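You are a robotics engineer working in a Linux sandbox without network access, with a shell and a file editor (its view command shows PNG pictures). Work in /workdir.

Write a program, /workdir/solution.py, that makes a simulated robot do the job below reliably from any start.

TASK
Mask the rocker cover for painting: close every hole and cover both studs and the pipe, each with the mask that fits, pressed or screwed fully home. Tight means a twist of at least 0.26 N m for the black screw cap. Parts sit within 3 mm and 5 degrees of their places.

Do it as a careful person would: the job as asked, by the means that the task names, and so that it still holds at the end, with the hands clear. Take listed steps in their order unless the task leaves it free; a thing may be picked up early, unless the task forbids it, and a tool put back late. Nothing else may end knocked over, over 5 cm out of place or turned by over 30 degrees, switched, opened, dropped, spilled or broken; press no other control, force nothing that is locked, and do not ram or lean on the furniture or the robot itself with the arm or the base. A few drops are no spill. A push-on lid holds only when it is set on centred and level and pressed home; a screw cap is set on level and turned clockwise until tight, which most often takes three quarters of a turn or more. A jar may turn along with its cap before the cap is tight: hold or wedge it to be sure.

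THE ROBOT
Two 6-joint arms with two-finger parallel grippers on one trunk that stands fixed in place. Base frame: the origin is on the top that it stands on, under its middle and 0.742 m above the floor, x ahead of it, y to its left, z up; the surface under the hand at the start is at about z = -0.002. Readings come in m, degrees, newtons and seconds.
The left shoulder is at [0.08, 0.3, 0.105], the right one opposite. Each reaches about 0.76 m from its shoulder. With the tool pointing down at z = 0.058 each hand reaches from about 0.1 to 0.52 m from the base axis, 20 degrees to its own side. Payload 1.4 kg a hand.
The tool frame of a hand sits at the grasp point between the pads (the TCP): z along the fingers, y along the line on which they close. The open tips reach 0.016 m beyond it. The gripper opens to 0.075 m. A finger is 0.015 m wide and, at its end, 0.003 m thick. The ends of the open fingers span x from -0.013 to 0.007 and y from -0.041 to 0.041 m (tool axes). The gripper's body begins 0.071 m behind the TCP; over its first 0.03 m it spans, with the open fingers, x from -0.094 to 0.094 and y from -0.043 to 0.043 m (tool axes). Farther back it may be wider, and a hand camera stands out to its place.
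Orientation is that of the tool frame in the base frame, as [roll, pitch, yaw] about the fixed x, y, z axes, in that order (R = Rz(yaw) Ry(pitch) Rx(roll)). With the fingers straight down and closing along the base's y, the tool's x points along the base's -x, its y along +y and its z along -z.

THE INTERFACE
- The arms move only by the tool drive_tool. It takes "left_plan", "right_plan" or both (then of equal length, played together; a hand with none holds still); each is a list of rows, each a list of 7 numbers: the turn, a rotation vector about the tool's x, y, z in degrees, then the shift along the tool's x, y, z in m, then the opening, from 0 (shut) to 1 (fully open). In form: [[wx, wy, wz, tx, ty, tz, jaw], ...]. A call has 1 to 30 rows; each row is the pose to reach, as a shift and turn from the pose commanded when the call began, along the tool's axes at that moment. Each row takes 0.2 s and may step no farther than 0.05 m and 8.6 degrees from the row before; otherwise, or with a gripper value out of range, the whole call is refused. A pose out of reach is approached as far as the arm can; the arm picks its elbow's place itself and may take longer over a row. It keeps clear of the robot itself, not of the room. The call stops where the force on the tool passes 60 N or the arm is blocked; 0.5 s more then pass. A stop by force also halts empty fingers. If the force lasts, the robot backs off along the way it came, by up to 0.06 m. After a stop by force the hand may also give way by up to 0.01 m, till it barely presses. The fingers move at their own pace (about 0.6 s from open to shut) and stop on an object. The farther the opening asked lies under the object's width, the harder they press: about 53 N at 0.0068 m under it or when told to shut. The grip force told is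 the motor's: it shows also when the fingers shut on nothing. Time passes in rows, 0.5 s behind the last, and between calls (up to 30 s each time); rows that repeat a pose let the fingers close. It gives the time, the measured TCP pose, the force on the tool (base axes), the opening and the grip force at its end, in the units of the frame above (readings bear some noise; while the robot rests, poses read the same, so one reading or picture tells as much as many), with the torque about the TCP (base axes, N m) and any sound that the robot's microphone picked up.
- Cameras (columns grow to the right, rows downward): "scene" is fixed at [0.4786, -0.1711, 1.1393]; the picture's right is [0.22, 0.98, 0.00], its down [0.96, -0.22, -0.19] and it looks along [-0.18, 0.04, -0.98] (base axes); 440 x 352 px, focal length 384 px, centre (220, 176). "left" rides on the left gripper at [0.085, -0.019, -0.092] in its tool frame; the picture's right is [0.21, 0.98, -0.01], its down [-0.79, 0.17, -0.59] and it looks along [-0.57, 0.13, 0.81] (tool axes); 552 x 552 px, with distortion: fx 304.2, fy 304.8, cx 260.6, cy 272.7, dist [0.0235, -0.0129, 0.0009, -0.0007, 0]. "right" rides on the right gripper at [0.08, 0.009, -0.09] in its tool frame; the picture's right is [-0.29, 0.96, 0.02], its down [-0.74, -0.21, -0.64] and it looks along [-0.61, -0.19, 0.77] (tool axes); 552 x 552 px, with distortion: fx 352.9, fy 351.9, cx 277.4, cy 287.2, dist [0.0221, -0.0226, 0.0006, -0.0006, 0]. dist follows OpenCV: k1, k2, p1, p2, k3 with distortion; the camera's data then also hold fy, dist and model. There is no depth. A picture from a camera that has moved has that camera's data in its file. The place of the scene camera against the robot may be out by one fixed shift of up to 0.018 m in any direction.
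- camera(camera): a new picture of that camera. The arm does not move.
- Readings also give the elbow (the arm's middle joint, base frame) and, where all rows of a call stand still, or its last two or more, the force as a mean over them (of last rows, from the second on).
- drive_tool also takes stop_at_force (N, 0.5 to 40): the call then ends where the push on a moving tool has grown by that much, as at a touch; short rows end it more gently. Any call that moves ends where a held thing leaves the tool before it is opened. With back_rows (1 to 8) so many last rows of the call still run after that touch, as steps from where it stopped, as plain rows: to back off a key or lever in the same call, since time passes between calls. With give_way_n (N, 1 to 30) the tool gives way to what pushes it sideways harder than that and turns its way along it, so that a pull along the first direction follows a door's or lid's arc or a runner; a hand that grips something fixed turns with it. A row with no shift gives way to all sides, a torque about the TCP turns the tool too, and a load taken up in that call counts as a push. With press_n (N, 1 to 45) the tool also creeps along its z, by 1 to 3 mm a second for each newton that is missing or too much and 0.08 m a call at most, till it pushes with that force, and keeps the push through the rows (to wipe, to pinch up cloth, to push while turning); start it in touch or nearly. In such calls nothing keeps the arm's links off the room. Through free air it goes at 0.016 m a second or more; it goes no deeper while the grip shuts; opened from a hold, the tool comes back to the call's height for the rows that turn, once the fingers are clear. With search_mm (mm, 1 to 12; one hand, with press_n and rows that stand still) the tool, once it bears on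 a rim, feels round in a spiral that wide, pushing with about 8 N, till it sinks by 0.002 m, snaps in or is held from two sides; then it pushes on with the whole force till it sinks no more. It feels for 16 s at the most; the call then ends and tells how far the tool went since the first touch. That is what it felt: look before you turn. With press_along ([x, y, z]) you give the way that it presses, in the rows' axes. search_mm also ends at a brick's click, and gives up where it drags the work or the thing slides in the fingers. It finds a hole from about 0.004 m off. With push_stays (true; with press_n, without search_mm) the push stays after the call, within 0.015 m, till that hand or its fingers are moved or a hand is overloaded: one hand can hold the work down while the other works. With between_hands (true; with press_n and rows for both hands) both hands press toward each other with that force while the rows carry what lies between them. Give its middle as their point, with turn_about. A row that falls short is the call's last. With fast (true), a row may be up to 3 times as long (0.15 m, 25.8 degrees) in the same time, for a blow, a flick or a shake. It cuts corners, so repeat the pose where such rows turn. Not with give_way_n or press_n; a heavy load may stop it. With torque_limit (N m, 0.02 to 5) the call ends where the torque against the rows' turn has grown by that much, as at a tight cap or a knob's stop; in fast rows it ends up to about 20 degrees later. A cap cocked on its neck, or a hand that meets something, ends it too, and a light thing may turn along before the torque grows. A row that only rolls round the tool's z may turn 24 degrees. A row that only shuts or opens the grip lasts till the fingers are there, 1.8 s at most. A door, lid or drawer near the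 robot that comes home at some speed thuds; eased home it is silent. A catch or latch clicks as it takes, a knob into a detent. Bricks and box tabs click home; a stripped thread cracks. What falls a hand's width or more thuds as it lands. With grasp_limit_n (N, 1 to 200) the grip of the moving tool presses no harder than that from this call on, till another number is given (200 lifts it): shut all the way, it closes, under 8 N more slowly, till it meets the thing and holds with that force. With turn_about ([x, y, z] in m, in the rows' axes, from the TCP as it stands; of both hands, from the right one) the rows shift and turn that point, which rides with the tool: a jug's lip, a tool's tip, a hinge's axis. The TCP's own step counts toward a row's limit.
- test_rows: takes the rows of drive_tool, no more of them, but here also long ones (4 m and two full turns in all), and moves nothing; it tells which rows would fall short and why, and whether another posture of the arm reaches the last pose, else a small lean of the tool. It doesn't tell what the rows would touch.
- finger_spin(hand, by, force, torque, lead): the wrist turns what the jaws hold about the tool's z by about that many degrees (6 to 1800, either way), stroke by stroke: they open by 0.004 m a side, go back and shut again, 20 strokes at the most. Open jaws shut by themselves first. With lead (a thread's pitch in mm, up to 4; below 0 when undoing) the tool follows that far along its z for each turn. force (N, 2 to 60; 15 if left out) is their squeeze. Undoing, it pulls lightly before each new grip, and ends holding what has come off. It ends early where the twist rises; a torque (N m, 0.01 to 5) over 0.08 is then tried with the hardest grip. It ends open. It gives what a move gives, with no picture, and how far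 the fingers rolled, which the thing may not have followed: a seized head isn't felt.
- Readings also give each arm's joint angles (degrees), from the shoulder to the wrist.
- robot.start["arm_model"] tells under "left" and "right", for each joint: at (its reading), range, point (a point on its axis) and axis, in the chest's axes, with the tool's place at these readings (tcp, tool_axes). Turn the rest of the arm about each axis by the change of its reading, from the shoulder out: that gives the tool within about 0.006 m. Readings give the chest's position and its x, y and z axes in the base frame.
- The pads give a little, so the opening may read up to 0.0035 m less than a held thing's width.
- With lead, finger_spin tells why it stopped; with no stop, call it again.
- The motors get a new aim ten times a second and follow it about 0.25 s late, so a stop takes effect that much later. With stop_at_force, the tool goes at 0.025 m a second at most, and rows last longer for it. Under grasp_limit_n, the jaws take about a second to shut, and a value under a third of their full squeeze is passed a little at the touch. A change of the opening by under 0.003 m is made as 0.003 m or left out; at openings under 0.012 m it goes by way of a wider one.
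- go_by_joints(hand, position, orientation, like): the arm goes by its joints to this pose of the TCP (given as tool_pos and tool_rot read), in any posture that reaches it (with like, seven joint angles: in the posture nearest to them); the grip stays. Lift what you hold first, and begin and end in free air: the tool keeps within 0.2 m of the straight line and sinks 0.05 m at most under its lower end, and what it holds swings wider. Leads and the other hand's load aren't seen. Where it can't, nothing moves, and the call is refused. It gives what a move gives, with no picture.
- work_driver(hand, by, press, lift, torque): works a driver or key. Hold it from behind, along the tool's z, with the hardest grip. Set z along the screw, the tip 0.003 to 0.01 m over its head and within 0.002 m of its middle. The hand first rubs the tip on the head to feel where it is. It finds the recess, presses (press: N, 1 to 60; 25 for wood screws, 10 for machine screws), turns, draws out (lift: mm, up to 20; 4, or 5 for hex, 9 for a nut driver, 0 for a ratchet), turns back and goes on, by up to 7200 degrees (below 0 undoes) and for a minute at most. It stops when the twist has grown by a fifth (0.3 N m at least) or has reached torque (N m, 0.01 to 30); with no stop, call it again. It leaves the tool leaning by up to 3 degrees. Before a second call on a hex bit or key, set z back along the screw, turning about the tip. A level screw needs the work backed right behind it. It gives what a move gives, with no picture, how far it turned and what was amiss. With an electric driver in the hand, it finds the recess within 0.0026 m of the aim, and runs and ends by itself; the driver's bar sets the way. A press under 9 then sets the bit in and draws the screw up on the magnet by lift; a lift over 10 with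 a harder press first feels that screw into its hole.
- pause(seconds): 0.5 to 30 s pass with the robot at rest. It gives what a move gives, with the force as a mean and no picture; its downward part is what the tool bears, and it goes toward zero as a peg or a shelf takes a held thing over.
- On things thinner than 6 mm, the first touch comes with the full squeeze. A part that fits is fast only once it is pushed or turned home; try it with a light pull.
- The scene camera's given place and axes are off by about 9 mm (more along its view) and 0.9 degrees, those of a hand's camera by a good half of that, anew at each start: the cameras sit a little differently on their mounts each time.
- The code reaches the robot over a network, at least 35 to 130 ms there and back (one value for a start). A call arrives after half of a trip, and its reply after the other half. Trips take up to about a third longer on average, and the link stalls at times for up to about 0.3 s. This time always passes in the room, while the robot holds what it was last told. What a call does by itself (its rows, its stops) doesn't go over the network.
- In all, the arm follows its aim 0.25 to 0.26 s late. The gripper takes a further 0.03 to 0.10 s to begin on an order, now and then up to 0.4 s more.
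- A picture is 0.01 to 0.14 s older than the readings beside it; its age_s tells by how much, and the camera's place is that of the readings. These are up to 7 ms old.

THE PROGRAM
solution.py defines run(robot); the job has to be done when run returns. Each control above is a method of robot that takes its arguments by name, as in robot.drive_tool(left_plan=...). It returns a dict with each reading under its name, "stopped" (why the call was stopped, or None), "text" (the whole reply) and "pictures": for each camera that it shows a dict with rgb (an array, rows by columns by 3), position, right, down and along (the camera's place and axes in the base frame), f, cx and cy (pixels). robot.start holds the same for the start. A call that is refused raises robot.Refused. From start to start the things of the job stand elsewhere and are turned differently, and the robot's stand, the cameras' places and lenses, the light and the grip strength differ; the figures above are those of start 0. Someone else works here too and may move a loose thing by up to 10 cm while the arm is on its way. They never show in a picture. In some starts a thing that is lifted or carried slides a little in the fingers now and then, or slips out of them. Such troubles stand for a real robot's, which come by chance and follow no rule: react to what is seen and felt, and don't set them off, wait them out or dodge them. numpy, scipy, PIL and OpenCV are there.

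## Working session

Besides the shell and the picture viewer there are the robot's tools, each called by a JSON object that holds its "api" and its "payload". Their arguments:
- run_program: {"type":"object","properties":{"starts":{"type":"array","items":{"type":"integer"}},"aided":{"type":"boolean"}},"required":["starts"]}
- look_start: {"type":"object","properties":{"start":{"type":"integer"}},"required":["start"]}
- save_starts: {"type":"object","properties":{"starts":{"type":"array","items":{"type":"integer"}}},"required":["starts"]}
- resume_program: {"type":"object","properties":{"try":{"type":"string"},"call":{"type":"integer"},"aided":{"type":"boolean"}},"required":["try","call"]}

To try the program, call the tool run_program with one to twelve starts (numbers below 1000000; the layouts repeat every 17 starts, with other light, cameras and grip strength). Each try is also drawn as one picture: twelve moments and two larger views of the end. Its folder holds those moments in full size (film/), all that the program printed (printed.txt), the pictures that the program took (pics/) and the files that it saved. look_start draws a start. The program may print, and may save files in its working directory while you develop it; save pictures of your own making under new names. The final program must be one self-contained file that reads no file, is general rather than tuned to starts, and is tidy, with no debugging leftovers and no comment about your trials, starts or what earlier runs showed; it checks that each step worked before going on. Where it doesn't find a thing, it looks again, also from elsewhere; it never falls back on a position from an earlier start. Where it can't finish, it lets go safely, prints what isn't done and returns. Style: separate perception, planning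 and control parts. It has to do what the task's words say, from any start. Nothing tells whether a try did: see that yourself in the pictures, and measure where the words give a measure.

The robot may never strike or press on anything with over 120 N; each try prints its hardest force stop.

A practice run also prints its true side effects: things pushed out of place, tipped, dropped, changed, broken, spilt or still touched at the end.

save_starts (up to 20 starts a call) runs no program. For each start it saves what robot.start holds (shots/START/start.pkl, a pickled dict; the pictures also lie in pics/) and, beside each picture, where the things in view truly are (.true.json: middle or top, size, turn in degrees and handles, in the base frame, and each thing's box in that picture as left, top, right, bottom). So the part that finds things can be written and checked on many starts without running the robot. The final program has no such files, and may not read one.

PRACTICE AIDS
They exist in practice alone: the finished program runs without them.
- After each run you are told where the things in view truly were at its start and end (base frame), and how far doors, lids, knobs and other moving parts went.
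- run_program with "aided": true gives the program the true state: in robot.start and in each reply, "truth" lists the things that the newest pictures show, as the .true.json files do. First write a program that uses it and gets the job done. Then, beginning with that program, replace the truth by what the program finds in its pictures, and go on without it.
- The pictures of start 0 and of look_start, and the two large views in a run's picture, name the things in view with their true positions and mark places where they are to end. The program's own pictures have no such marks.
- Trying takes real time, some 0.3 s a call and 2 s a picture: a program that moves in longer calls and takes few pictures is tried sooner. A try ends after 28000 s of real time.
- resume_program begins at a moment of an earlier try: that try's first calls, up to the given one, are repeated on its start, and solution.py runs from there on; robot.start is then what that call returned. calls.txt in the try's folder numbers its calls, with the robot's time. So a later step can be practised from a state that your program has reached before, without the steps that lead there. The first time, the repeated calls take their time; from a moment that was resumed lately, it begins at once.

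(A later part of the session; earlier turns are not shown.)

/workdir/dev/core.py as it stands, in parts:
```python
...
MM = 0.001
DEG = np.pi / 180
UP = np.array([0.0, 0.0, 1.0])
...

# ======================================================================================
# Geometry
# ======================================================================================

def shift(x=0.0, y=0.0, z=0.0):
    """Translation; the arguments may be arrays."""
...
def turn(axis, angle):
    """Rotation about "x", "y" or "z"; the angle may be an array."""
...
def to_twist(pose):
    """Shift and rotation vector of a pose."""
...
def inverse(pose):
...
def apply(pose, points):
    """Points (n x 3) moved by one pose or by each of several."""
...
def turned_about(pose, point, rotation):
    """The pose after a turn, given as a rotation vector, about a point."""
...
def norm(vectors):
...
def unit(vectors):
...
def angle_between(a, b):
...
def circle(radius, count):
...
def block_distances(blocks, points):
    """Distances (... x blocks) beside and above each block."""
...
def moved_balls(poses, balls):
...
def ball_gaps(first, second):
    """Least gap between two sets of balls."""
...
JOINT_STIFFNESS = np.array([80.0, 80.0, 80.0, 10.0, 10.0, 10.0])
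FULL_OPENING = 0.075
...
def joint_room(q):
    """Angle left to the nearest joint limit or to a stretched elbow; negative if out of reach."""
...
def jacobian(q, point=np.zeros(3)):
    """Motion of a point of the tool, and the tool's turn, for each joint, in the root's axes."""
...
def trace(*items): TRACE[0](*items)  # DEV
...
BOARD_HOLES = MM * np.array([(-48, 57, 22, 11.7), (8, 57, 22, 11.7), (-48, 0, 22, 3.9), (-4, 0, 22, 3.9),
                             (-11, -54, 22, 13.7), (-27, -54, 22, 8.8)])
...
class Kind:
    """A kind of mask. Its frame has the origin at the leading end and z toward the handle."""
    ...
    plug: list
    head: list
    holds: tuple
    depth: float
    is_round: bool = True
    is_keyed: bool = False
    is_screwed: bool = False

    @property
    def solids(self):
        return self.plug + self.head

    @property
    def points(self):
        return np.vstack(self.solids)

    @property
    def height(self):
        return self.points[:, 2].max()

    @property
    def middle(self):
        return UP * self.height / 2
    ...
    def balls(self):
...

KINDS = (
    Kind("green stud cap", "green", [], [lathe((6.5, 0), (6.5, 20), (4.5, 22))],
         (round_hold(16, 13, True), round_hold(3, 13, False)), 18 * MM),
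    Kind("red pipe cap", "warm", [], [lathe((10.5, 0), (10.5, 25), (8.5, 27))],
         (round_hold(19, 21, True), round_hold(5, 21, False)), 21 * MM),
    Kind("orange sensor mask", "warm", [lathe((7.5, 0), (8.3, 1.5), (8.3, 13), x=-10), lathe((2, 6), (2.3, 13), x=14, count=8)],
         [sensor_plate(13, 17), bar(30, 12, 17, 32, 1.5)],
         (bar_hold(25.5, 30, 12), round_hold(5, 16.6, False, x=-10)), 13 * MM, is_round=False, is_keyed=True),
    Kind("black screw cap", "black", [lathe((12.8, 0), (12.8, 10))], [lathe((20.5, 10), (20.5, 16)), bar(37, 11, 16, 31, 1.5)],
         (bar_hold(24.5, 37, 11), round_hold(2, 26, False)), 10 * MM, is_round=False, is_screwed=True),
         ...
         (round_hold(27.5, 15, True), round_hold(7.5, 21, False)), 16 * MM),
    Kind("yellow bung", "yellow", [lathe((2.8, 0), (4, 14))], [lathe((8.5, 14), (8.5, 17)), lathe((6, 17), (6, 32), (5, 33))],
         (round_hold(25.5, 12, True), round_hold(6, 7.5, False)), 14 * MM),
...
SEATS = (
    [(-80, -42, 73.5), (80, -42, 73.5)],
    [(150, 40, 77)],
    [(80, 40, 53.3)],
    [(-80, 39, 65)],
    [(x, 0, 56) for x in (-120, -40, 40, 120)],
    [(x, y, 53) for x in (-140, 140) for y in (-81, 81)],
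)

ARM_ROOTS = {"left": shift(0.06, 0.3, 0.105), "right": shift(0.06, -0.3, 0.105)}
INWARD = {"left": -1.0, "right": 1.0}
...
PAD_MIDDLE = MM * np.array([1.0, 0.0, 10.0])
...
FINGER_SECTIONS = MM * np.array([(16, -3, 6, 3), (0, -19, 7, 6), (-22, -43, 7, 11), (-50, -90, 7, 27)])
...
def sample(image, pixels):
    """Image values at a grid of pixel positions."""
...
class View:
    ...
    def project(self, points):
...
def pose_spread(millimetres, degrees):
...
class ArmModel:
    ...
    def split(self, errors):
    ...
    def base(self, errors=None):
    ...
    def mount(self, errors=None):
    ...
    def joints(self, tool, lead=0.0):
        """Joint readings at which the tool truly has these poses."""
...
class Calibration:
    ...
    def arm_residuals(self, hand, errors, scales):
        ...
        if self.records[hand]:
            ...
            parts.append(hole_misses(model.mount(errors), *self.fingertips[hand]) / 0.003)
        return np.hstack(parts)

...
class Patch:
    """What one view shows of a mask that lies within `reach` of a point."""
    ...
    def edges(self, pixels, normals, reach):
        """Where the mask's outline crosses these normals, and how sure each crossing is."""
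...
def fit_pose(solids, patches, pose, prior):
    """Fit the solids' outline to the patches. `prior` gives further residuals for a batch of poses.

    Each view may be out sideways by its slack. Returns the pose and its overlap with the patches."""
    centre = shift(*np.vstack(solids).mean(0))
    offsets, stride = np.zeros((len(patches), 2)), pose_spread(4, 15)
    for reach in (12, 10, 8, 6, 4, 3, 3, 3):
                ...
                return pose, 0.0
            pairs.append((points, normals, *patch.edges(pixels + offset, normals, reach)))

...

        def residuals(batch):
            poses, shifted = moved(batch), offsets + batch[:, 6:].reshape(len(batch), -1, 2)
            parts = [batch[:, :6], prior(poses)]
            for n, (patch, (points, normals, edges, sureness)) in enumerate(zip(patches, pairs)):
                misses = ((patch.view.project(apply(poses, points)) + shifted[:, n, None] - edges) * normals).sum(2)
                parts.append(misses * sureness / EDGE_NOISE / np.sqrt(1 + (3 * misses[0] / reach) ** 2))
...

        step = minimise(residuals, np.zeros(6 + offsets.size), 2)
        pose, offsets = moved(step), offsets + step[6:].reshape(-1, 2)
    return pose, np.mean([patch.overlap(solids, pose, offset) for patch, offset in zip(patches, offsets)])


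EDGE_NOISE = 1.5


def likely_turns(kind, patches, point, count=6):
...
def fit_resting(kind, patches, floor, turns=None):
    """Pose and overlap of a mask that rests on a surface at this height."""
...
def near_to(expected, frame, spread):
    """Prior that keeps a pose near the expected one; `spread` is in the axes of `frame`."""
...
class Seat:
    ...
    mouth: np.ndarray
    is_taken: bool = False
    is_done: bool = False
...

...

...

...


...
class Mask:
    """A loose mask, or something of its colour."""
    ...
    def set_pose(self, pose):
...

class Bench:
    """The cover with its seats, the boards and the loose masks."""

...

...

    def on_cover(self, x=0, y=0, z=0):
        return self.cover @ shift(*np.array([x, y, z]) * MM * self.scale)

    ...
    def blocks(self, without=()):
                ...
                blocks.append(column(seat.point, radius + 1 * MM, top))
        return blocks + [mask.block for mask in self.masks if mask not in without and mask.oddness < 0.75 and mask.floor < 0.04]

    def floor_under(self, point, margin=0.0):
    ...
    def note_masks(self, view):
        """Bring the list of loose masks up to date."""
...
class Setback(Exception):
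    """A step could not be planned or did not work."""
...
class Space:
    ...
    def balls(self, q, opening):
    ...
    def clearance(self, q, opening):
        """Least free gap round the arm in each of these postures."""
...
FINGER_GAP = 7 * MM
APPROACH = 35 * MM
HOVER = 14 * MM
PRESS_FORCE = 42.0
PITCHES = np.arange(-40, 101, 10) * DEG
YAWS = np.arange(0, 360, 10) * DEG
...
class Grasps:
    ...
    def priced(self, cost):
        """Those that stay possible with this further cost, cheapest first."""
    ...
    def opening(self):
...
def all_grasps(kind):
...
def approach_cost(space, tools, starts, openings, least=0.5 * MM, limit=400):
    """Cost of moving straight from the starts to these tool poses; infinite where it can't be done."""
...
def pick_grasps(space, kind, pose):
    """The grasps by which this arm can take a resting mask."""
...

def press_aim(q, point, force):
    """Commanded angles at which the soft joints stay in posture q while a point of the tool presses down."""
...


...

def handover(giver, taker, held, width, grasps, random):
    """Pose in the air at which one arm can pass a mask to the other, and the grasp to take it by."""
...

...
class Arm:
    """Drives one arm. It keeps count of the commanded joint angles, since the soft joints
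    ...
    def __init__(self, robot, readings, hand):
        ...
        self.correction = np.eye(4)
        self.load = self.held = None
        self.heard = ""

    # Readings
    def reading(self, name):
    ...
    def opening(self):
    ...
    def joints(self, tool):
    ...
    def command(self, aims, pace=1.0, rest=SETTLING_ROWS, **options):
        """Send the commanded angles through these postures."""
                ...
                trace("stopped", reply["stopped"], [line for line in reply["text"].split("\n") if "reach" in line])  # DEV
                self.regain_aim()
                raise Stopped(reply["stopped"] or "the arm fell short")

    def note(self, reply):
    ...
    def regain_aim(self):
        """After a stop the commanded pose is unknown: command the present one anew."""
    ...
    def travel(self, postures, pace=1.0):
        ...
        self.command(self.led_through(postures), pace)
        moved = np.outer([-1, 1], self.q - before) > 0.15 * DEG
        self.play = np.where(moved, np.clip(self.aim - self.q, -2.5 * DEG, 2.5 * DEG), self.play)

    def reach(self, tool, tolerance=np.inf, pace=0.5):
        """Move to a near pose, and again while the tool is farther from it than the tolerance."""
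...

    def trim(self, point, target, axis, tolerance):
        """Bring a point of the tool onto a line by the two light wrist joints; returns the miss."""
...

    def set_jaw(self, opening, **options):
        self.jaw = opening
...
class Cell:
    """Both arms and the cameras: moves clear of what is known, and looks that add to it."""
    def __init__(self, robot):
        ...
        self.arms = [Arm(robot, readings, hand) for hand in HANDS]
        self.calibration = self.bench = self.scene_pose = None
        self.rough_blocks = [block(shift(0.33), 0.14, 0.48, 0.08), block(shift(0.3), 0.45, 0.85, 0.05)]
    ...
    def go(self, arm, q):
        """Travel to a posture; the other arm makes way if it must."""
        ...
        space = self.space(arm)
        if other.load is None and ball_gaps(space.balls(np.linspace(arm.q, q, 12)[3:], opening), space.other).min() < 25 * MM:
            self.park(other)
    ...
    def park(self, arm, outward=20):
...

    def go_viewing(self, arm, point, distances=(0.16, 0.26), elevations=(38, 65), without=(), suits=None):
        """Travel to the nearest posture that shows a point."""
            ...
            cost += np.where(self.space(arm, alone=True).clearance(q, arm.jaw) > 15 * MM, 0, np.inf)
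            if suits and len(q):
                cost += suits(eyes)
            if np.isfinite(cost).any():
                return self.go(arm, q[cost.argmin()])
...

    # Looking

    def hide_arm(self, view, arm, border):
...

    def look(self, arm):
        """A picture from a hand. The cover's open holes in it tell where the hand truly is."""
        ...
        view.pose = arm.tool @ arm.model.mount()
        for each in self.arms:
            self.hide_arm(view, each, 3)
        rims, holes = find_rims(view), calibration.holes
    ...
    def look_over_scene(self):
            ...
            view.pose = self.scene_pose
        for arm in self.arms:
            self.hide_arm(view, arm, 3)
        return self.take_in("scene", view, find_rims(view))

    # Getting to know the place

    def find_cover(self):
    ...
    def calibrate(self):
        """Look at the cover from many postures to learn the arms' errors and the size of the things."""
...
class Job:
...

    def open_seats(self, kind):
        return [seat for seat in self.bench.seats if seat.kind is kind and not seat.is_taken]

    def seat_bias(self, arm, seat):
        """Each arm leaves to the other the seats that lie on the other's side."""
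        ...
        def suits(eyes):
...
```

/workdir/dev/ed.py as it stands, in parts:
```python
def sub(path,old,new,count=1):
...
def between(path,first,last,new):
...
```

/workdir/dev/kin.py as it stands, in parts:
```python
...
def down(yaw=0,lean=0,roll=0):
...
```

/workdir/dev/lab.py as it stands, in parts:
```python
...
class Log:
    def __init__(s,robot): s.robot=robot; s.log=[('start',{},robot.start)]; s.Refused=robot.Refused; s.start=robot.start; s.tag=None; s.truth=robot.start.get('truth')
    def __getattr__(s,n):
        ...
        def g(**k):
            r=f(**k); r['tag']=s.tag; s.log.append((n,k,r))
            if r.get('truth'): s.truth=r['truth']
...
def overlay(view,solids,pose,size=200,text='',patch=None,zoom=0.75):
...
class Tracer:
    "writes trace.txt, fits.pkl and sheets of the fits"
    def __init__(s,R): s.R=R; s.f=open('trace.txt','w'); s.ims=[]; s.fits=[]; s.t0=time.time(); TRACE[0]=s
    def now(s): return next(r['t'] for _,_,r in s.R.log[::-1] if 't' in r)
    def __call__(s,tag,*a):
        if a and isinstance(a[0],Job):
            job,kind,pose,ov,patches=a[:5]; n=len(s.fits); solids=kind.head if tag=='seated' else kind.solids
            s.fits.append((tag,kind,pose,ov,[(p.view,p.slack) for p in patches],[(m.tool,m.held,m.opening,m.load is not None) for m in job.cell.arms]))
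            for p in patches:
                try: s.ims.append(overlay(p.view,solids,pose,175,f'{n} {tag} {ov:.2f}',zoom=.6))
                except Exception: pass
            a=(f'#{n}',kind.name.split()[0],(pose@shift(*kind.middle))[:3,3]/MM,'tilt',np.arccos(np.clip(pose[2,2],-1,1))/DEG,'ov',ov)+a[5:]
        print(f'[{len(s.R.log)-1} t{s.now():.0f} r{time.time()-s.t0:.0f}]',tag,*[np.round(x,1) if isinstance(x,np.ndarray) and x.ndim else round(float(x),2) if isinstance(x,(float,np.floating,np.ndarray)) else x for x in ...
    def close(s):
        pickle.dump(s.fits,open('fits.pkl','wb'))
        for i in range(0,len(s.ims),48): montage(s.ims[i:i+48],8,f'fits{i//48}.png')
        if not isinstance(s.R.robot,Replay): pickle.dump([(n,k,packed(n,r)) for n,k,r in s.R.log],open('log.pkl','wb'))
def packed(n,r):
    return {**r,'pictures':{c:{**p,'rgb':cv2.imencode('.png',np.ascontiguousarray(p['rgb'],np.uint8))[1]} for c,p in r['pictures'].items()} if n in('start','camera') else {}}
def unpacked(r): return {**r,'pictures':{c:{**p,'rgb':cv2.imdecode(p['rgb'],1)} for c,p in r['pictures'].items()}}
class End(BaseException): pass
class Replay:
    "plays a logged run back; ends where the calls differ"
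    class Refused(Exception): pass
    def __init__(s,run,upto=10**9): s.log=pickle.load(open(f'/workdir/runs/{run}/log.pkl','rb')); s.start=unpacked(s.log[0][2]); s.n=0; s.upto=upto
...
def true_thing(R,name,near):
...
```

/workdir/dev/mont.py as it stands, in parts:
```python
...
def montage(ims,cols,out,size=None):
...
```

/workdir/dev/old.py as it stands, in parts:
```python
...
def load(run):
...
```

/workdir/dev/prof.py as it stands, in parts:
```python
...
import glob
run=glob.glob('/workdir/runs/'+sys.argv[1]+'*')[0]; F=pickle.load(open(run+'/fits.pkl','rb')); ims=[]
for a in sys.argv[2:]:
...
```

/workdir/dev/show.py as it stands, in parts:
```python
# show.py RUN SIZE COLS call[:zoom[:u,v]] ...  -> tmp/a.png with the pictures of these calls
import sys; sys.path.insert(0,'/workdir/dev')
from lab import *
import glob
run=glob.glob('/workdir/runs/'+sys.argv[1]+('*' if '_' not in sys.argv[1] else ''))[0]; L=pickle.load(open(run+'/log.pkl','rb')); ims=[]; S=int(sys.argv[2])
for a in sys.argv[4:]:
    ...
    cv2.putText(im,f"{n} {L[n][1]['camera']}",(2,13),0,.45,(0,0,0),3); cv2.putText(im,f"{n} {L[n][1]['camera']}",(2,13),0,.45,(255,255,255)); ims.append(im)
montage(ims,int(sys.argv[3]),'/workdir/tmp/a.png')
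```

```bash
cd /workdir && python3 - <<'EOF'
import sys; sys.path.insert(0,'/workdir/dev')
from ed import *
# ---- models
sub('src/10_models.py','''    @property
    def radius(self):''','''    @property
    def tip(self):
        """Middle of the end that meets the seat first."""
        return self.solids[0].mean(0) * [1, 1, 0]

    @property
    def radius(self):''')
# ---- fits
sub('src/25_masks.py','offsets, stride = np.zeros((len(patches), 2))','offsets, stride = np.zeros((len(patches), 3))')
sub('src/25_masks.py','patch.edges(pixels + offset, normals','patch.edges(pixels + offset[:2], normals')
sub('src/25_masks.py','reshape(len(batch), -1, 2)','reshape(len(batch), -1, 3)')
between('src/25_masks.py','                misses = ((patch.view','            return np.hstack(parts)','''                misses = ((patch.view.project(apply(poses, points)) + shifted[:, n, None, :2] - edges) * normals).sum(2)
                misses += shifted[:, n, 2:]
                parts.append(misses * sureness / EDGE_NOISE / np.sqrt(1 + (3 * misses[0] / reach) ** 2))
                parts.append(shifted[:, n] * patch.pixel_size / [patch.slack, patch.slack, EDGE_BIAS])
''')
sub('src/25_masks.py','step[6:].reshape(-1, 2)','step[6:].reshape(-1, 3)')
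sub('src/25_masks.py','patch.overlap(solids, pose, offset) for','patch.overlap(solids, pose, offset[:2]) for')
sub('src/25_masks.py','EDGE_NOISE = 1.5\n','EDGE_NOISE = 1.5\nEDGE_BIAS = 0.25 * MM\n')
sub('src/25_masks.py','''    Each view may be out sideways by its slack. Returns the pose and its overlap with the patches."""''','''    Each view may be out sideways by its slack, and its edges may all lie a little in or out.
    Returns the pose and its overlap with the patches."""''')
open('/workdir/src/25_masks.py','a').write('''def right_way_round(kind, patch, pose):
    """A cap's pose, turned over if the end that faces the camera is not hollow or flat as it should be."""
    facing = unit(patch.view.eye - (pose @ shift(*kind.middle))[:3, 3]) @ pose[:3, 2]
    if kind.plug or abs(facing) < 0.3:
        return pose
    radius, height = norm(kind.points[:, :2]).max(), kind.height * (facing > 0)
    rings = np.array([np.c_[circle(share * radius, 16), np.full(16, height)] for share in (0.2, 0.8)])
    inner, outer = np.median(sample(patch.colours, patch.view.project(apply(pose, rings))).max(2), 1)
    trace("hollow", facing, inner / outer) if inner < 0.95 * outer or pose[2, 2] < 0.9 else 0  # DEV
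    return pose @ shift(z=kind.height) @ turn("x", np.pi) if (inner < 0.88 * outer) == (facing > 0) else pose


def fit_held(kind, view, tool, held, opening, spread):
    """Pose in the tool frame, and overlap, of a mask that was last known to sit at `held`."""
    solids = kind.solids
    if not kind.plug:
        squash = np.diag([1, min((opening + 0.5 * MM) / np.ptp(kind.points[:, 0]), 1), 1, 1])
        solids = [apply(inverse(held) @ squash @ held, solid) for solid in solids] if squash[1, 1] < 0.85 else solids
    pad, expected = tool @ shift(*PAD_MIDDLE), tool @ held
    patch = Patch(view, kind, apply(expected, kind.middle[None])[0], 6 * MM)
    fits = [fit_pose(solids, [patch], expected, near_to(expected, pad, spread))]
    if fits[0][1] < 0.8:
        for angle in np.array([-50, -25, 0, 25, 50]) * DEG:
            slipped = turned_about(expected, pad[:3, 3], pad[:3, 1] * angle)
            pose, overlap = fit_pose(solids, [patch], slipped, near_to(slipped, pad, SLIPPED))
            fits.append((pose, overlap - 0.07))
    pose, overlap = max(fits, key=lambda fit: fit[1])
    trace("held", kind, solids, pose, overlap, [patch], near_to(expected, pad, pose_spread(1, 1))(pose))  # DEV
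    return inverse(tool) @ pose, overlap


# How far a mask may have moved in the fingers, along and about the tool's axes.
GRIPPED = pose_spread(1, 1) * [1.2, 0.7, 1.2, 2, 2.5, 2]
PUSHED = pose_spread(1, 1) * [0.4, 0.4, 4, 1, 2.5, 1]
SLIPPED = pose_spread(1, 1) * [4, 0.7, 4, 3, 20, 3]


def fit_seated(kind, view, home):
    """How far a mask that is centred in its seat stands above home, and the overlap."""
    patch = Patch(view, kind, apply(home, np.vstack(kind.head)).mean(0) + 4 * MM * UP, 8 * MM)
    prior = near_to(home, home @ shift(z=kind.depth), pose_spread(1, 1) * [0.2, 0.2, 8, 2, 2, 3])
    fits = [fit_pose(kind.head, [patch], shift(z=share * kind.depth) @ home, prior) for share in (0.0, 0.5)]
    pose, overlap = max(fits, key=lambda fit: fit[1])
    trace("seated", kind, kind.head, pose, overlap, [patch], (pose - home)[:3, 3] / MM)  # DEV
    is_centred = norm(prior(pose)[:2]) < 10 and pose[2, 2] > np.cos(15 * DEG)
    return pose[2, 3] - home[2, 3], overlap * is_centred


def nearest_alike(kind, pose, reference):
    """The pose that looks the same as this one and is turned least against the reference."""
    spins = [0] if kind.is_keyed else np.arange(0, 360, 1 if kind.is_round else 180)
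    poses = pose @ turn("z", np.array(spins) * DEG)
    return poses[(poses[:, :3, :3] * reference[:3, :3]).sum((1, 2)).argmax()]


''')
# ---- bench
between('src/27_bench.py','    is_taken: bool = False','    @property\n    def point','''    spin: float = 0.0
    is_taken: bool = False
    is_fast: bool = False
    failures: int = 0

    @property
    def home(self):
        return self.mouth @ shift(z=-self.kind.depth) @ turn("z", self.spin)

''')
sub('src/27_bench.py','''    def on_cover(self''','''    def open_seats(self, kind):
        return [seat for seat in self.seats if seat.kind is kind and not seat.is_taken]

    def on_cover(self''')
# ---- planning
between('src/35_grasps.py','def press_aim','def handover','''def press_aim(q, point, force, sideways=(0, 0), twist=0.0):
    """Commanded angles at which the soft joints stay in posture q while a point of the tool presses down."""
    return q + np.r_[sideways, -force, 0, 0, twist] @ jacobian(q, point) / JOINT_STIFFNESS


def seating(space, seat, held, opening, near=None):
    """Cost and home pose of the best way to seat a mask that sits at `held` in the tool frame."""
    homes = seat.home @ turn("z", YAWS[:1] if seat.kind.is_keyed and opening else YAWS)
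    tools = homes @ inverse(held)
    cost = approach_cost(space, tools, shift(z=seat.kind.depth + HOVER) @ tools, opening, limit=16)
    if near is not None:
        cost += 0.3 * np.nan_to_num(norm(space.model.joints(tools) - near))
    for best in np.argsort(cost)[:np.isfinite(cost).sum()]:
        if joint_room(press_aim(space.model.joints(tools[best]), held[:3, 3], 0.7 * PRESS_FORCE)) > 0:
            return cost[best], homes[best]
    return np.inf, None


def seating_costs(space, seat, grasps):
    """Cost of seating a mask with each of these grasps."""
    costs = {}
    keys = list(zip(grasps.from_top, grasps.pitch, grasps.spin * (not seat.kind.is_round)))
    for index, key in enumerate(keys):
        if key[0] and key[1] < SIDEWAYS and key not in costs:
            costs[key] = seating(space, seat, inverse(grasps.pose[index]), grasps.opening[index])[0]
    return np.array([costs.get(key, np.inf) for key in keys])


def pressing(space, seat, near):
    """Cost, tool pose and touching point of the best way to press a mask home with shut fingers."""
    options = []
    for pitch in PITCHES[PITCHES < SIDEWAYS]:
        touch = np.array([np.interp(pitch, [-0.01, 0.01], FINGER_SECTIONS[0, 2:0:-1]), 0, FINGER_SECTIONS[0, 0]])
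        held = shift(*touch) @ turn("y", pitch - np.pi) @ shift(z=-seat.kind.height)
        cost, home = seating(space, seat, held, 0.0, near)
        if home is not None:
            options.append((cost + pitch ** 2, shift(*0.7 * seat.home[:3, :3] @ seat.kind.tip) @ home @ inverse(held), touch))
    return min(options, key=lambda option: option[0], default=(np.inf, None, None))


def screwing(space, seat):
    """Tool pose at which to grip a screw cap, and how far to turn it so that it can be gripped again."""
    grasps = all_grasps(seat.kind)
    grasps = grasps[grasps.from_top & (np.abs(grasps.pitch) < 25 * DEG) & (grasps.width == grasps.width.min())]
    tools = seat.home @ turn("z", -YAWS) @ grasps.pose[:, None]
    flat = tools.reshape(-1, 4, 4)
    free = np.isfinite(approach_cost(space, flat, shift(z=12 * MM) @ flat, grasps.opening[0])).reshape(len(tools), -1)
    runs = np.cumprod([np.roll(free, -step, 1) for step in range(len(YAWS))], 0).sum(0) - 1
    strokes = [max((step for step in range(run + 1) if runs[:, step].max() >= 3), default=0) for run in runs[:, 0]]
    best = np.argmax(np.minimum(strokes, 6) - 10 * np.abs(grasps.pitch) - 10 * np.equal(strokes, 0))
    return tools[best, 0], YAWS[strokes[best]], free.mean()


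''')
sub('src/35_grasps.py','PRESS_FORCE = 42.0','PRESS_FORCE = 48.0\nSIDEWAYS = 52 * DEG')
open('/workdir/src/35_grasps.py','a').write('''def grip_of(kind, held):
    """Whether the fingers hold a mask by its top, and the angle from its axis to theirs."""
    return apply(inverse(held), PAD_MIDDLE[None])[0, 2] > kind.height / 2, np.arctan2(-held[0, 2], -held[2, 2])


class Planner:
    """Chooses a mask's way to its seat: straight, from hand to hand, or by way of a better place."""

    HANDOVER_COST, RELAY_COST = 3.0, 14.0

    def __init__(self, cell):
        self.cell, self.bench = cell, cell.bench

    def seat_bias(self, arm, seat):
        """Each arm leaves to the other the seats that lie on the other's side."""
        return 8 * INWARD[arm.hand] * (seat.point[1] - self.bench.cover[1, 3]) + seat.failures

    def finishing_costs(self, arm, kind, grasps, without=()):
        costs = [seating_costs(self.cell.space(arm, (seat, *without), alone=True), seat, grasps) + self.seat_bias(arm, seat)
                 for seat in self.bench.open_seats(kind)]
        return np.min(costs, 0)

    def taking_grasps(self, arm, kind, from_top=True, without=()):
        grasps = all_grasps(kind)
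        grasps = grasps[grasps.from_top == from_top]
        return grasps.priced(self.finishing_costs(arm, kind, grasps, without) if from_top else 0.0)

    def pick(self, kind, pose, without=()):
        """Cost, arm and grasp of the best way to take a mask at this pose."""
        options, passing = [], {}

        def passing_cost(taker):
            if taker not in passing:
                passing[taker] = np.min(self.taking_grasps(taker, kind, True, without).cost, initial=np.inf)
            return self.HANDOVER_COST + passing[taker]

        for arm in self.cell.arms:
            grasps = pick_grasps(self.cell.space(arm, without, alone=True), kind, pose)
            if len(grasps.cost):
                further = self.finishing_costs(arm, kind, grasps, without)
                sideways = grasps.from_top & (grasps.pitch > SIDEWAYS)
                if not grasps.from_top.all():
                    further[~grasps.from_top] = passing_cost(self.cell.other(arm))
                if sideways.any():
                    further[sideways] = passing_cost(arm)
                grasp = grasps.priced(np.minimum(further, self.RELAY_COST))[0]
                options.append((grasp.cost, arm, grasp))
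        return min(options, key=lambda option: option[0], default=(np.inf, None, None))

    def seat(self, arm):
        """Seat and home pose for the mask that the arm holds; the pose is None if it reaches none."""
        options = [(*seating(self.cell.space(arm, (seat,), alone=True), seat, arm.held, arm.width + 2 * FINGER_GAP, arm.q), seat)
                   for seat in self.bench.open_seats(arm.load)]
        _, home, seat = min(options, key=lambda option: option[0] + self.seat_bias(arm, option[2]))
        return seat, home

    def resting_place(self, arm, count=4000):
        """Tool pose at which to set the held mask down, upright or lying, so that it can be taken well."""
        kind, space, random = arm.load, self.cell.space(arm, alone=True), self.cell.random
        pitch = grip_of(kind, arm.held)[1]
        attitude = turn("y", np.pi - (pitch if abs(pitch) < SIDEWAYS else np.clip(pitch - np.sign(pitch) * np.pi / 2, -1, 1)))
        hand = moved_balls(attitude, space.hand(arm.width))
        height = max(-apply(attitude @ arm.held, kind.points)[:, 2].min(), 2 * MM - (hand[:, 2] - hand[:, 3]).min())
        spots = random.uniform([0.03, -0.6, 0.0], [0.55, 0.6, 0.0], (count, 3))
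        spots = spots[block_distances(space.blocks, spots)[0].min(1) > kind.radius + 18 * MM]
        tools = shift(*(spots + height * UP).T) @ turn("z", random.uniform(0, 2 * np.pi, len(spots))) @ attitude
        cost = approach_cost(space, tools, shift(z=APPROACH) @ tools, arm.width + 2 * FINGER_GAP, limit=count)
        tools, cost = tools[np.isfinite(cost)], cost[np.isfinite(cost)]
        if not len(tools):
            raise Setback("no place to set it down")
        handy = [np.argsort(cost + 25 * np.abs(norm((tools - each.model.base())[:, :2, 3]) - 0.3))[:3] for each in self.cell.arms]
        return tools[min(np.concatenate(handy), key=lambda index: cost[index] + min(self.pick(kind, tools[index] @ arm.held)[0], 50))]


''')
# ---- control
sub('src/40_control.py','''        self.load = self.held = None
''','''        self.load = self.held = self.width = None
''')
sub('src/40_control.py','''                self.regain_aim()
                raise Stopped''','''                for arm in self.team:
                    arm.regain_aim()
                raise Stopped''')
sub('src/40_control.py','''        self.heard = ""
''','''        self.heard, self.team = "", [self]
''')
sub('src/40_control.py','''        moved = np.outer''','''        if np.abs(self.aim - self.q).max() > 4 * DEG:
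            trace("lag", (self.aim - self.q) / DEG, self.reading("contact_force"))  # DEV
            self.regain_aim()
            return
        moved = np.outer''')
sub('src/40_control.py','''np.clip(self.aim - self.q, -2.5 * DEG, 2.5 * DEG), self.play)''','''0.6 * self.play + 0.4 * np.clip(self.aim - self.q, -2.5 * DEG, 2.5 * DEG), self.play)''')
between('src/40_control.py','    def trim(self',None,'''    def place_of(self, point):
        return apply(self.tool, point[None])[0]

    def trim(self, point, target, axis, tolerance):
        """Bring a point of the tool onto a line by the two light wrist joints."""
        across = np.linalg.svd(axis[None])[2][1:]
        for attempt in range(8):
            miss = across @ (target - self.place_of(point))
            if norm(miss) < tolerance * (1 + attempt / 8):
                return
            change = np.zeros(6)
            change[3:5] = np.linalg.lstsq(across @ jacobian(self.q, point)[:3, 3:5], miss, rcond=0.1)[0]
            lead = np.clip(np.sign(change) * (self.aim - self.q), 0.45 * DEG, 1.2 * DEG)
            aim = self.q + np.clip(0.9 * change, -4 * DEG, 4 * DEG) + np.sign(change) * lead
            self.command([np.where(np.abs(change) > 2.2 * tolerance, aim, self.aim)], rest=1)

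    def lower(self, point, level):
        """Move a point of the tool down to a level or until it is held up.

        Only the shoulder turns, so that the other joints stick and the aim sideways is kept."""
        for step in range(5):
            before, aim = self.q, self.aim.copy()
            angle = (level - self.place_of(point)[2]) / jacobian(before, point)[2, 1]
            if angle < 0.3 * DEG:
                return
            aim[1] = max(aim[1], before[1] + self.play[1, 1]) + np.clip(angle, 0.7 * DEG, (1.1 if step else 1.6) * DEG)
            self.command([aim], 0.15, rest=1)
            if step and self.q[1] - before[1] < 0.45 * DEG:
                return

    def set_jaw(self, opening, **options):
        self.jaw = opening
        self.command([], rest=5, **options)

    def release(self):
        self.load = None
        self.set_jaw(self.width + 2 * FINGER_GAP, grasp_limit_n=200)


''')
sub('src/50_task.py','''        self.calibration = self.bench''','''        for arm in self.arms:
            arm.team = self.arms
        self.calibration = self.bench''')
sub('src/50_task.py',"space.other).min() < 25 * MM","space.other).min() < 80 * MM")
sub('src/50_task.py',"elevations=(38, 65), without=(), suits=None):","elevations=(38, 65), without=()):")
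sub('src/50_task.py','''            if suits and len(q):
                cost += suits(eyes)
''','')
s=open('/workdir/src/10_models.py').read()
a=s.index('    Kind("green stud cap"'); b=s.index('    Kind("red pipe'); c=s.index('    Kind("orange'); d=s.index('    Kind("black'); e=s.index('    Kind("yellow')
s=s[:a]+s[d:e]+s[c:d]+s[b:c]+s[a:b]+s[e:]; open('/workdir/src/10_models.py','w').write(s)
between('src/10_models.py','    [(-80, -42, 73.5)','    [(x, y, 53) for','''    [(-80, 39, 65)],
    [(x, 0, 56) for x in (-120, -40, 40, 120)],
    [(80, 40, 53.3)],
    [(150, 40, 77)],
    [(-80, -42, 73.5), (80, -42, 73.5)],
''')
sub('src/10_models.py','KINDS = (\n','# The wide holes are closed first, so that nothing small can fall into them.\nKINDS = (\n')
EOF
cat > src/55_job.py <<'EOF'
class Handler:
    """Picks masks up, passes them from hand to hand and sets them down."""

    CAP_GRIP = 8.0

    def __init__(self, cell, planner):
        self.cell, self.bench, self.planner = cell, cell.bench, planner

    def examine(self, arm, mask):
        """Fit the mask's pose to a new picture and to the last one of it; returns the overlap."""
        overlap = self.bench.refit(mask, self.cell.look(arm))
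        if overlap < 0.45:
            mask.oddness += 2
            raise Setback("there is no such mask where it seemed to be")
        if not self.bench.open_seats(mask.kind):
            raise Setback("it is not needed")
        return overlap

    def measure_held(self, arm, spread=GRIPPED):
        """Find anew how the mask sits in the fingers."""
        if arm.opening < 0.3 * arm.width:
            raise Setback("it has slipped out of the fingers")
        view = self.cell.look(arm)
        view.slack = 0.05 * MM
        arm.held = fit_held(arm.load, view, arm.tool, arm.held, arm.opening, spread)[0]

    def close_on(self, arm, kind, pose, grasp):
        """From in front of a mask, move the fingers round it and grip."""
        tool = pose @ grasp.pose
        pad = apply(tool, PAD_MIDDLE[None])[0]
        arm.jaw = grasp.opening
        arm.reach(tool @ shift(z=-18 * MM))
        arm.trim(PAD_MIDDLE, pad, tool[:3, 2], 2 * MM)
        arm.reach(tool, 2 * MM)
        arm.trim(PAD_MIDDLE, pad, tool[:3, 2], 1 * MM)
        held = inverse(arm.tool) @ pose
        miss = apply(inverse(arm.tool), pad[None])[0] - PAD_MIDDLE
        arm.set_jaw(0.0, grasp_limit_n=200 if kind.plug else self.CAP_GRIP)
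        trace("grip", miss / MM, grasp.width / MM, arm.opening / MM, arm.reading("gripper_force"))  # DEV
        if not (max(grasp.width - 5 * MM, 3.5 * MM) if kind.plug else 0.4 * grasp.width) < arm.opening < grasp.width + 2 * MM:
            arm.set_jaw(max(grasp.opening, arm.opening + FINGER_GAP), grasp_limit_n=200)
            arm.reach(tool @ shift(z=-APPROACH))
            raise Setback("the fingers did not close on it as planned")
        arm.load, arm.held, arm.width = kind, shift(y=-miss[1]) @ held, grasp.width

    def pick(self, mask):
        cell = self.cell
        arm = min(cell.arms, key=lambda arm: abs(norm((mask.point - arm.model.base()[:3, 3])[:2]) - 0.25))
        arm.jaw, mask.patches = FULL_OPENING, []
        cell.go_viewing(arm, mask.point, without=(mask,))
        self.examine(arm, mask)
        for _ in range(4):
            planned = mask.pose
            cost, arm, grasp = self.planner.pick(mask.kind, planned, (mask,))
            if arm is None:
                raise Setback("no way to grip it")
            trace("plan", arm.hand, cost, grasp.from_top, grasp.pitch / DEG, (arm.model.joints(planned @ grasp.pose) / DEG).astype(int))  # DEV
            arm.jaw = max(grasp.opening, 55 * MM)
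            cell.go(arm, arm.model.joints(planned @ grasp.pose @ shift(z=-APPROACH)))
            overlap = self.examine(arm, mask)
            pose = nearest_alike(mask.kind, mask.pose, planned)
            change = to_twist(inverse(planned @ grasp.pose) @ pose @ grasp.pose)
            in_reach = joint_room(arm.joints(pose @ grasp.pose @ shift(z=np.array([0, -18 * MM])))).min() > 0.5 * DEG
            if overlap > 0.7 and norm(change[:3]) < 8 * MM and norm(change[3:]) < 8 * DEG and in_reach:
                self.close_on(arm, mask.kind, pose, grasp)
                self.bench.masks.remove(mask)
                arm.rise(45 * MM)
                return
        raise Setback("its pose stays unclear")

    def hand_over(self, giver, grasps):
        """Pass the held mask to the other hand, which takes it by one of these grasps."""
        cell, kind = self.cell, giver.load
        taker = cell.other(giver)
        pose, grasp = handover(cell.space(giver, alone=True), cell.space(taker, alone=True), giver.held, giver.opening, grasps, cell.random)
        cell.go(giver, giver.model.joints(pose @ inverse(giver.held)))
        taker.jaw = 60 * MM
        cell.go(taker, taker.model.joints(pose @ grasp.pose @ shift(z=-APPROACH)))
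        trace("handover", pose[:3, 3] / MM, (giver.q / DEG).astype(int), (taker.q / DEG).astype(int), grasp.pitch / DEG)  # DEV
        self.measure_held(giver)
        expected = giver.tool @ giver.held
        view = cell.look(taker, past_other_hand=True)
        view.slack = 0.05 * MM
        patch = Patch(view, kind, apply(expected, kind.middle[None])[0], 6 * MM)
        seen, overlap = fit_pose(kind.solids, [patch], expected, near_to(expected, expected @ shift(*kind.middle), pose_spread(2, 1.5)))
        trace("offered", kind, kind.solids, seen, overlap, [patch], (seen - expected)[:3, 3] / MM)  # DEV
        if overlap < 0.4 or angle_between(seen[:3, 2], pose[:3, 2]) > 15 * DEG:
            raise Setback("it is not offered as planned")
        self.close_on(taker, kind, nearest_alike(kind, seen, pose), grasp)
        giver.release()
        giver.reach(giver.tool @ shift(z=-APPROACH))
        taker.reach(taker.tool @ shift(z=-20 * MM))

    def set_down(self, arm):
        tool, kind = self.planner.resting_place(arm), arm.load
        self.cell.go(arm, arm.model.joints(shift(z=APPROACH) @ tool))
        arm.reach(shift(z=6 * MM) @ tool)
        arm.lower(np.zeros(3), tool[2, 3] - 5 * MM)
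        self.bench.masks.append(Mask(kind, apply(arm.tool @ arm.held, kind.middle[None])[0], 0.0, 8 * MM, 0.0))
        trace("set down", kind.name, self.bench.masks[-1].point / MM)  # DEV
        arm.relax()
        arm.release()
        arm.rise(APPROACH)


class Fitter:
    """Puts held masks into their seats and makes them fast."""

    # Where to try for the seat, along and across the tool's x; the camera tells the first less well.
    SEARCH = MM * np.array([(0, 0), (0, 0), (1, 0), (-1, 0), (0, 1), (0, -1), (2, 0), (-2, 0),
                            (1.2, 1), (-1.2, -1), (1.2, -1), (-1.2, 1), (3, 0), (-3, 0)])
    TIGHT_TORQUE = 0.55
    SCREW_STEP = 5 * DEG

    def __init__(self, cell, planner, handler):
        self.cell, self.planner, self.handler = cell, planner, handler

    def bring_over(self, arm):
        """Carry the mask over a seat, and again if it has slipped on the way."""
        for _ in range(3):
            seat, home = self.planner.seat(arm)
            if home is None:
                break
            before = arm.held
            self.cell.go(arm, arm.model.joints(shift(z=seat.kind.depth + HOVER) @ home @ inverse(arm.held)))
            self.handler.measure_held(arm)
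            if angle_between(before[:3, 2], arm.held[:3, 2]) < 4 * DEG:
                return seat, home
        raise Setback("it can't be brought over a seat")

    def try_entry(self, arm, seat, home, nudge):
        """Set the mask's end down on its seat; returns how far it sinks in."""
        kind = seat.kind
        tip, tool = apply(arm.held, kind.tip[None])[0], home @ inverse(arm.held)
        target = apply(seat.mouth, kind.tip[None])[0] + nudge @ unit(tool[:3, :2].T * [1, 1, 0])
        arm.reach(shift(z=kind.depth + 6 * MM) @ tool)
        arm.trim(tip, target, jacobian(arm.q, tip)[:3, 1], 0.5 * MM)
        arm.lower(tip, target[2] - 11 * MM)
        self.handler.measure_held(arm, PUSHED)
        trace("entry", seat, arm, nudge / MM)  # DEV
        return self.depth_in(arm, seat)

    @staticmethod
    def depth_in(arm, seat):
        return seat.point[2] - apply(arm.tool @ arm.held, seat.kind.tip[None])[0, 2]

    def insert(self, arm):
        """Feel the held mask into a seat, press it as far as the grip allows and let go."""
        seat, home = self.bring_over(arm)
        kind, has_touched = seat.kind, False
        seat.spin += to_twist(inverse(seat.home) @ home)[5]
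        seat.failures += 1
        arm.heard = ""
        for nudge in np.r_[[(0, 4 * MM)], self.SEARCH] if kind.is_screwed else self.SEARCH:
            depth = self.try_entry(arm, seat, home, nudge)
            if depth > (2.5 if has_touched else 3.5 if kind.plug and not kind.is_screwed else 6.5) * MM:
                if self.push_in(arm, seat, home):
                    break
            else:
                self.settle_depth(arm, depth)
                has_touched = True
            arm.rise(max(depth, 0) + 4 * MM)
        else:
            raise Setback("it does not find its seat")
        seat.is_taken, seat.is_fast, seat.failures = True, "snap" in arm.heard, 0
        arm.relax()
        arm.release()
        arm.rise(APPROACH)
        self.inspect(arm, seat)

    @staticmethod
    def settle_depth(arm, depth):
        """The mask rests on the rim: that tells how far from the camera it is."""
        sight = (arm.tool @ arm.held @ shift(*arm.load.middle) - arm.tool @ arm.model.mount())[:3, 3]
        arm.held = shift(*(sight * (depth - 0.5 * MM) / min(sight[2], -0.5 * norm(sight))) @ arm.tool[:3, :3]) @ arm.held

    def push_in(self, arm, seat, home):
        """Push a mask on that seems to have entered; returns whether it has."""
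        kind = seat.kind
        if kind.is_screwed:
            return True
        self.press(arm, home @ inverse(arm.held), apply(arm.held, kind.tip[None])[0], PRESS_FORCE if kind.plug else 4.0)
        if "snap" in arm.heard:
            return True
        self.handler.measure_held(arm, PUSHED)
        return self.depth_in(arm, seat) > (0.65 if kind.plug else 0.35) * kind.depth

    @staticmethod
    def press(arm, tool, point, most):
        """Press down ever harder, with a wiggle that frees caught edges, until the mask snaps home."""
        rosette = circle(1, 5)[[0, 2, 4, 1, 3]]
        for force in [*np.arange(6, most, 7), most, most]:
            if "snap" in arm.heard:
                break
            q = arm.joints(shift(z=arm.tool[2, 3] - tool[2, 3]) @ tool)
            size = min(force / 6, 1) * (force < 30)
            wiggle = [press_aim(q, point, force, size * (3 + 0.25 * force) * way, 0.7 * size * way[0]) for way in rosette]
            arm.command(wiggle * bool(size) + [press_aim(q, point, force)], 0.4, rest=2)
            trace("press", force, (arm.tool - tool)[2, 3] / MM, arm.reading("contact_force")[2], arm.heard)  # DEV
        arm.command([arm.joints(shift(z=arm.tool[2, 3] - tool[2, 3]) @ tool)], 0.6)

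    def inspect(self, arm, seat):
        """Look whether a mask sits in its seat, and whether it is down."""
        view = self.cell.look(arm)
        height, overlap = fit_seated(seat.kind, view, seat.home)
        if overlap < 0.55:
            seat.is_taken = seat.is_fast = False
            self.cell.bench.note_masks(view)
            raise Setback("it is not in its seat")
        seat.is_fast &= height < (4 if seat.kind.is_screwed else 2.5) * MM
        return height

    def make_fast(self, seat):
        seat.failures += 1
        arm = self.screw(seat) if seat.kind.is_screwed else self.press_from_above(seat)
        arm.jaw = 50 * MM
        arm.rise(APPROACH)
        self.inspect(arm, seat)

    def press_from_above(self, seat):
        cell = self.cell
        _, tool, touch, arm = min(((*pressing(cell.space(arm, (seat,), alone=True), seat, arm.q), arm) for arm in cell.arms),
                                  key=lambda option: option[0])
        if tool is None:
            raise Setback("no way to press it")
        arm.jaw, arm.heard = 0.0, ""
        cell.go(arm, arm.model.joints(shift(z=seat.kind.depth + HOVER) @ tool))
        height, top = self.inspect(arm, seat), apply(tool, touch[None])[0]
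        arm.reach(shift(z=height + 6 * MM) @ tool)
        arm.trim(touch, top + height * UP, jacobian(arm.q, touch)[:3, 1], 0.8 * MM)
        arm.lower(touch, top[2] - 4 * MM)
        self.press(arm, shift(*(arm.place_of(touch) - top)[:2]) @ tool, touch, PRESS_FORCE, wiggles=False)
        seat.is_fast = "snap" in arm.heard or (seat.failures > 1 and abs(arm.place_of(touch)[2] - top[2]) < 4 * MM)
        arm.rise(8 * MM)
        return arm

    def screw(self, seat):
        """Turn the cap clockwise, stroke by stroke, until the twist has grown well beyond tight."""
        cell, free_torques, turned = self.cell, [], 0.0
        arm = max(cell.arms, key=lambda arm: screwing(cell.space(arm, (seat,), alone=True), seat)[2])
        arm.width = seat.kind.holds[0].widths[0][1]
        while not seat.is_fast:
            tool, stroke, _ = screwing(cell.space(arm, (seat,), alone=True), seat)
            if stroke == 0 or turned > 6 * np.pi:
                raise Setback("it can't be turned tight")
            arm.jaw = arm.width + 3 * FINGER_GAP
            cell.go(arm, arm.model.joints(arm.raised(tool, 30 * MM)))
            tool = shift(z=np.clip(self.inspect(arm, seat), 0, 7 * MM) + 1 * MM) @ tool
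            self.grip_bar(arm, tool)
            axis = apply(inverse(tool), seat.point[None])[0]
            for angle in np.arange(self.SCREW_STEP, stroke + 1e-6, self.SCREW_STEP):
                q = arm.joints(turned_about(shift(z=arm.tool[2, 3] - tool[2, 3]) @ tool, seat.point, -angle * UP))
                arm.command([press_aim(q, axis, 6.0)], rest=0)
                torque = arm.reading("wrist_torque")[2]
                trace("screw", angle / DEG, torque, arm.opening / MM, arm.heard)  # DEV
                free_torques.append(min(torque, 0.3))
                if torque > max(np.median(free_torques), 0) + self.TIGHT_TORQUE:
                    seat.is_fast = True
                    break
            arm.relax()
            change = (to_twist(arm.tool @ inverse(tool))[5] + angle + np.pi) % (2 * np.pi) - np.pi - angle
            seat.spin, turned = seat.spin + change, turned + angle
            arm.release()
            arm.rise(22 * MM)
        return arm

    @staticmethod
    def grip_bar(arm, tool):
        for lift in (0.0, 3 * MM):
            arm.reach(shift(z=lift) @ tool, 2.5 * MM)
            arm.trim(PAD_MIDDLE, apply(tool, PAD_MIDDLE[None])[0], UP, 1.5 * MM)
            arm.set_jaw(0.0, grasp_limit_n=200)
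            if abs(arm.opening - arm.width) < 4 * MM:
                return
            arm.release()
        raise Setback("the fingers did not close on its bar")


# ======================================================================================
# The job
# ======================================================================================

class Job:
    """Takes the masks one by one, and gets over setbacks by looking again and planning anew."""

    def __init__(self, cell):
        self.cell, self.bench = cell, cell.bench
        self.planner = Planner(cell)
        self.handler = Handler(cell, self.planner)
        self.fitter = Fitter(cell, self.planner, self.handler)

    def attempt(self, name, step, *arguments):
        """Run a step; after a setback, bring the hands into free air."""
        try:
            step(*arguments)
            return True
        except (Setback, self.cell.robot.Refused) as setback:
            print(f"{name}: {setback}")
            trace("SETBACK", name, setback)  # DEV
        for arm in self.cell.arms:
            try:
                self.cell.get_clear(arm)
            except (Setback, self.cell.robot.Refused) as setback:
                print(f"{arm.hand} arm: {setback}")
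        return False

    def advance(self, arm):
        """Take the held mask one step on its way."""
        self.handler.measure_held(arm)
        kind, other = arm.load, self.cell.other(arm)
        from_top, pitch = grip_of(kind, arm.held)
        if from_top and abs(pitch) < SIDEWAYS:
            if self.planner.seat(arm)[1] is not None:
                return self.fitter.insert(arm)
        elif len(self.planner.taking_grasps(arm if from_top else other, kind).cost):
            return self.handler.hand_over(arm, self.planner.taking_grasps(other, kind, not from_top))
        return self.handler.set_down(arm)

    def deliver(self):
        """Empty the hands: into a seat if it can be done, and else onto the bench."""
        for step in [self.advance] * 5 + [self.handler.set_down] * 3 + [Arm.release]:
            for arm in [arm for arm in self.cell.arms if arm.load][:1]:
                self.attempt(arm.load.name, step, arm)

    def secure(self, tries):
        for seat in self.bench.seats:
            while seat.is_taken and not seat.is_fast and seat.failures < tries:
                self.attempt(seat.kind.name, self.fitter.make_fast, seat)

    def next_mask(self, patience):
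        colours = {seat.kind.colour for seat in self.bench.seats if not seat.is_taken}
        masks = [mask for mask in self.bench.masks if mask.kind.colour in colours and mask.oddness + 0.5 * mask.failures < patience]
        return min(masks, key=lambda mask: (self.bench.kinds.index(mask.kind), mask.oddness + mask.failures), default=None)

    def fill_seats(self):
        """Fit masks until all seats are taken; the longer the search, the less likely ones are tried."""
        searches, patience = self.cell.searches(), LIKELY
        for _ in range(150):
            taken = sum(seat.is_taken for seat in self.bench.seats)
            if taken == len(self.bench.seats):
                return
            mask = self.next_mask(patience)
            if mask is None:
                search = next(searches, None)
                if search is None:
                    return
                self.attempt("search", *search)
                patience += 0.15
                continue
            mask.failures += 1
            trace("next", mask.kind.name, mask.point / MM, mask.oddness, mask.failures)  # DEV
            self.attempt(mask.kind.name, self.handler.pick, mask)
            self.deliver()
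            self.secure(2)
            if sum(seat.is_taken for seat in self.bench.seats) > taken:
                searches, patience = self.cell.searches(), LIKELY

    def check(self, seat):
        arm = min(self.cell.arms, key=lambda arm: norm(arm.model.base()[:3, 3] - seat.point))
        arm.jaw = FULL_OPENING
        self.cell.go_viewing(arm, seat.head, without=(seat,))
        self.fitter.inspect(arm, seat)

    def work(self):
        for _ in range(3):
            self.fill_seats()
            self.secure(5)
            if all(seat.is_fast for seat in self.bench.seats):
                break

    def report(self):
        for seat in self.bench.seats:
            if not seat.is_fast:
                state = "is not fully home" if seat.is_taken else "is not fitted"
                print(f"Not done: the {seat.kind.name} at x = {seat.point[0]:.2f}, y = {seat.point[1]:.2f} {state}.")
        if all(seat.is_fast for seat in self.bench.seats):
            print("All masks are home.")


def run(robot):
    cell = Cell(robot)
    try:
        cell.calibrate()
    except (Setback, robot.Refused) as setback:
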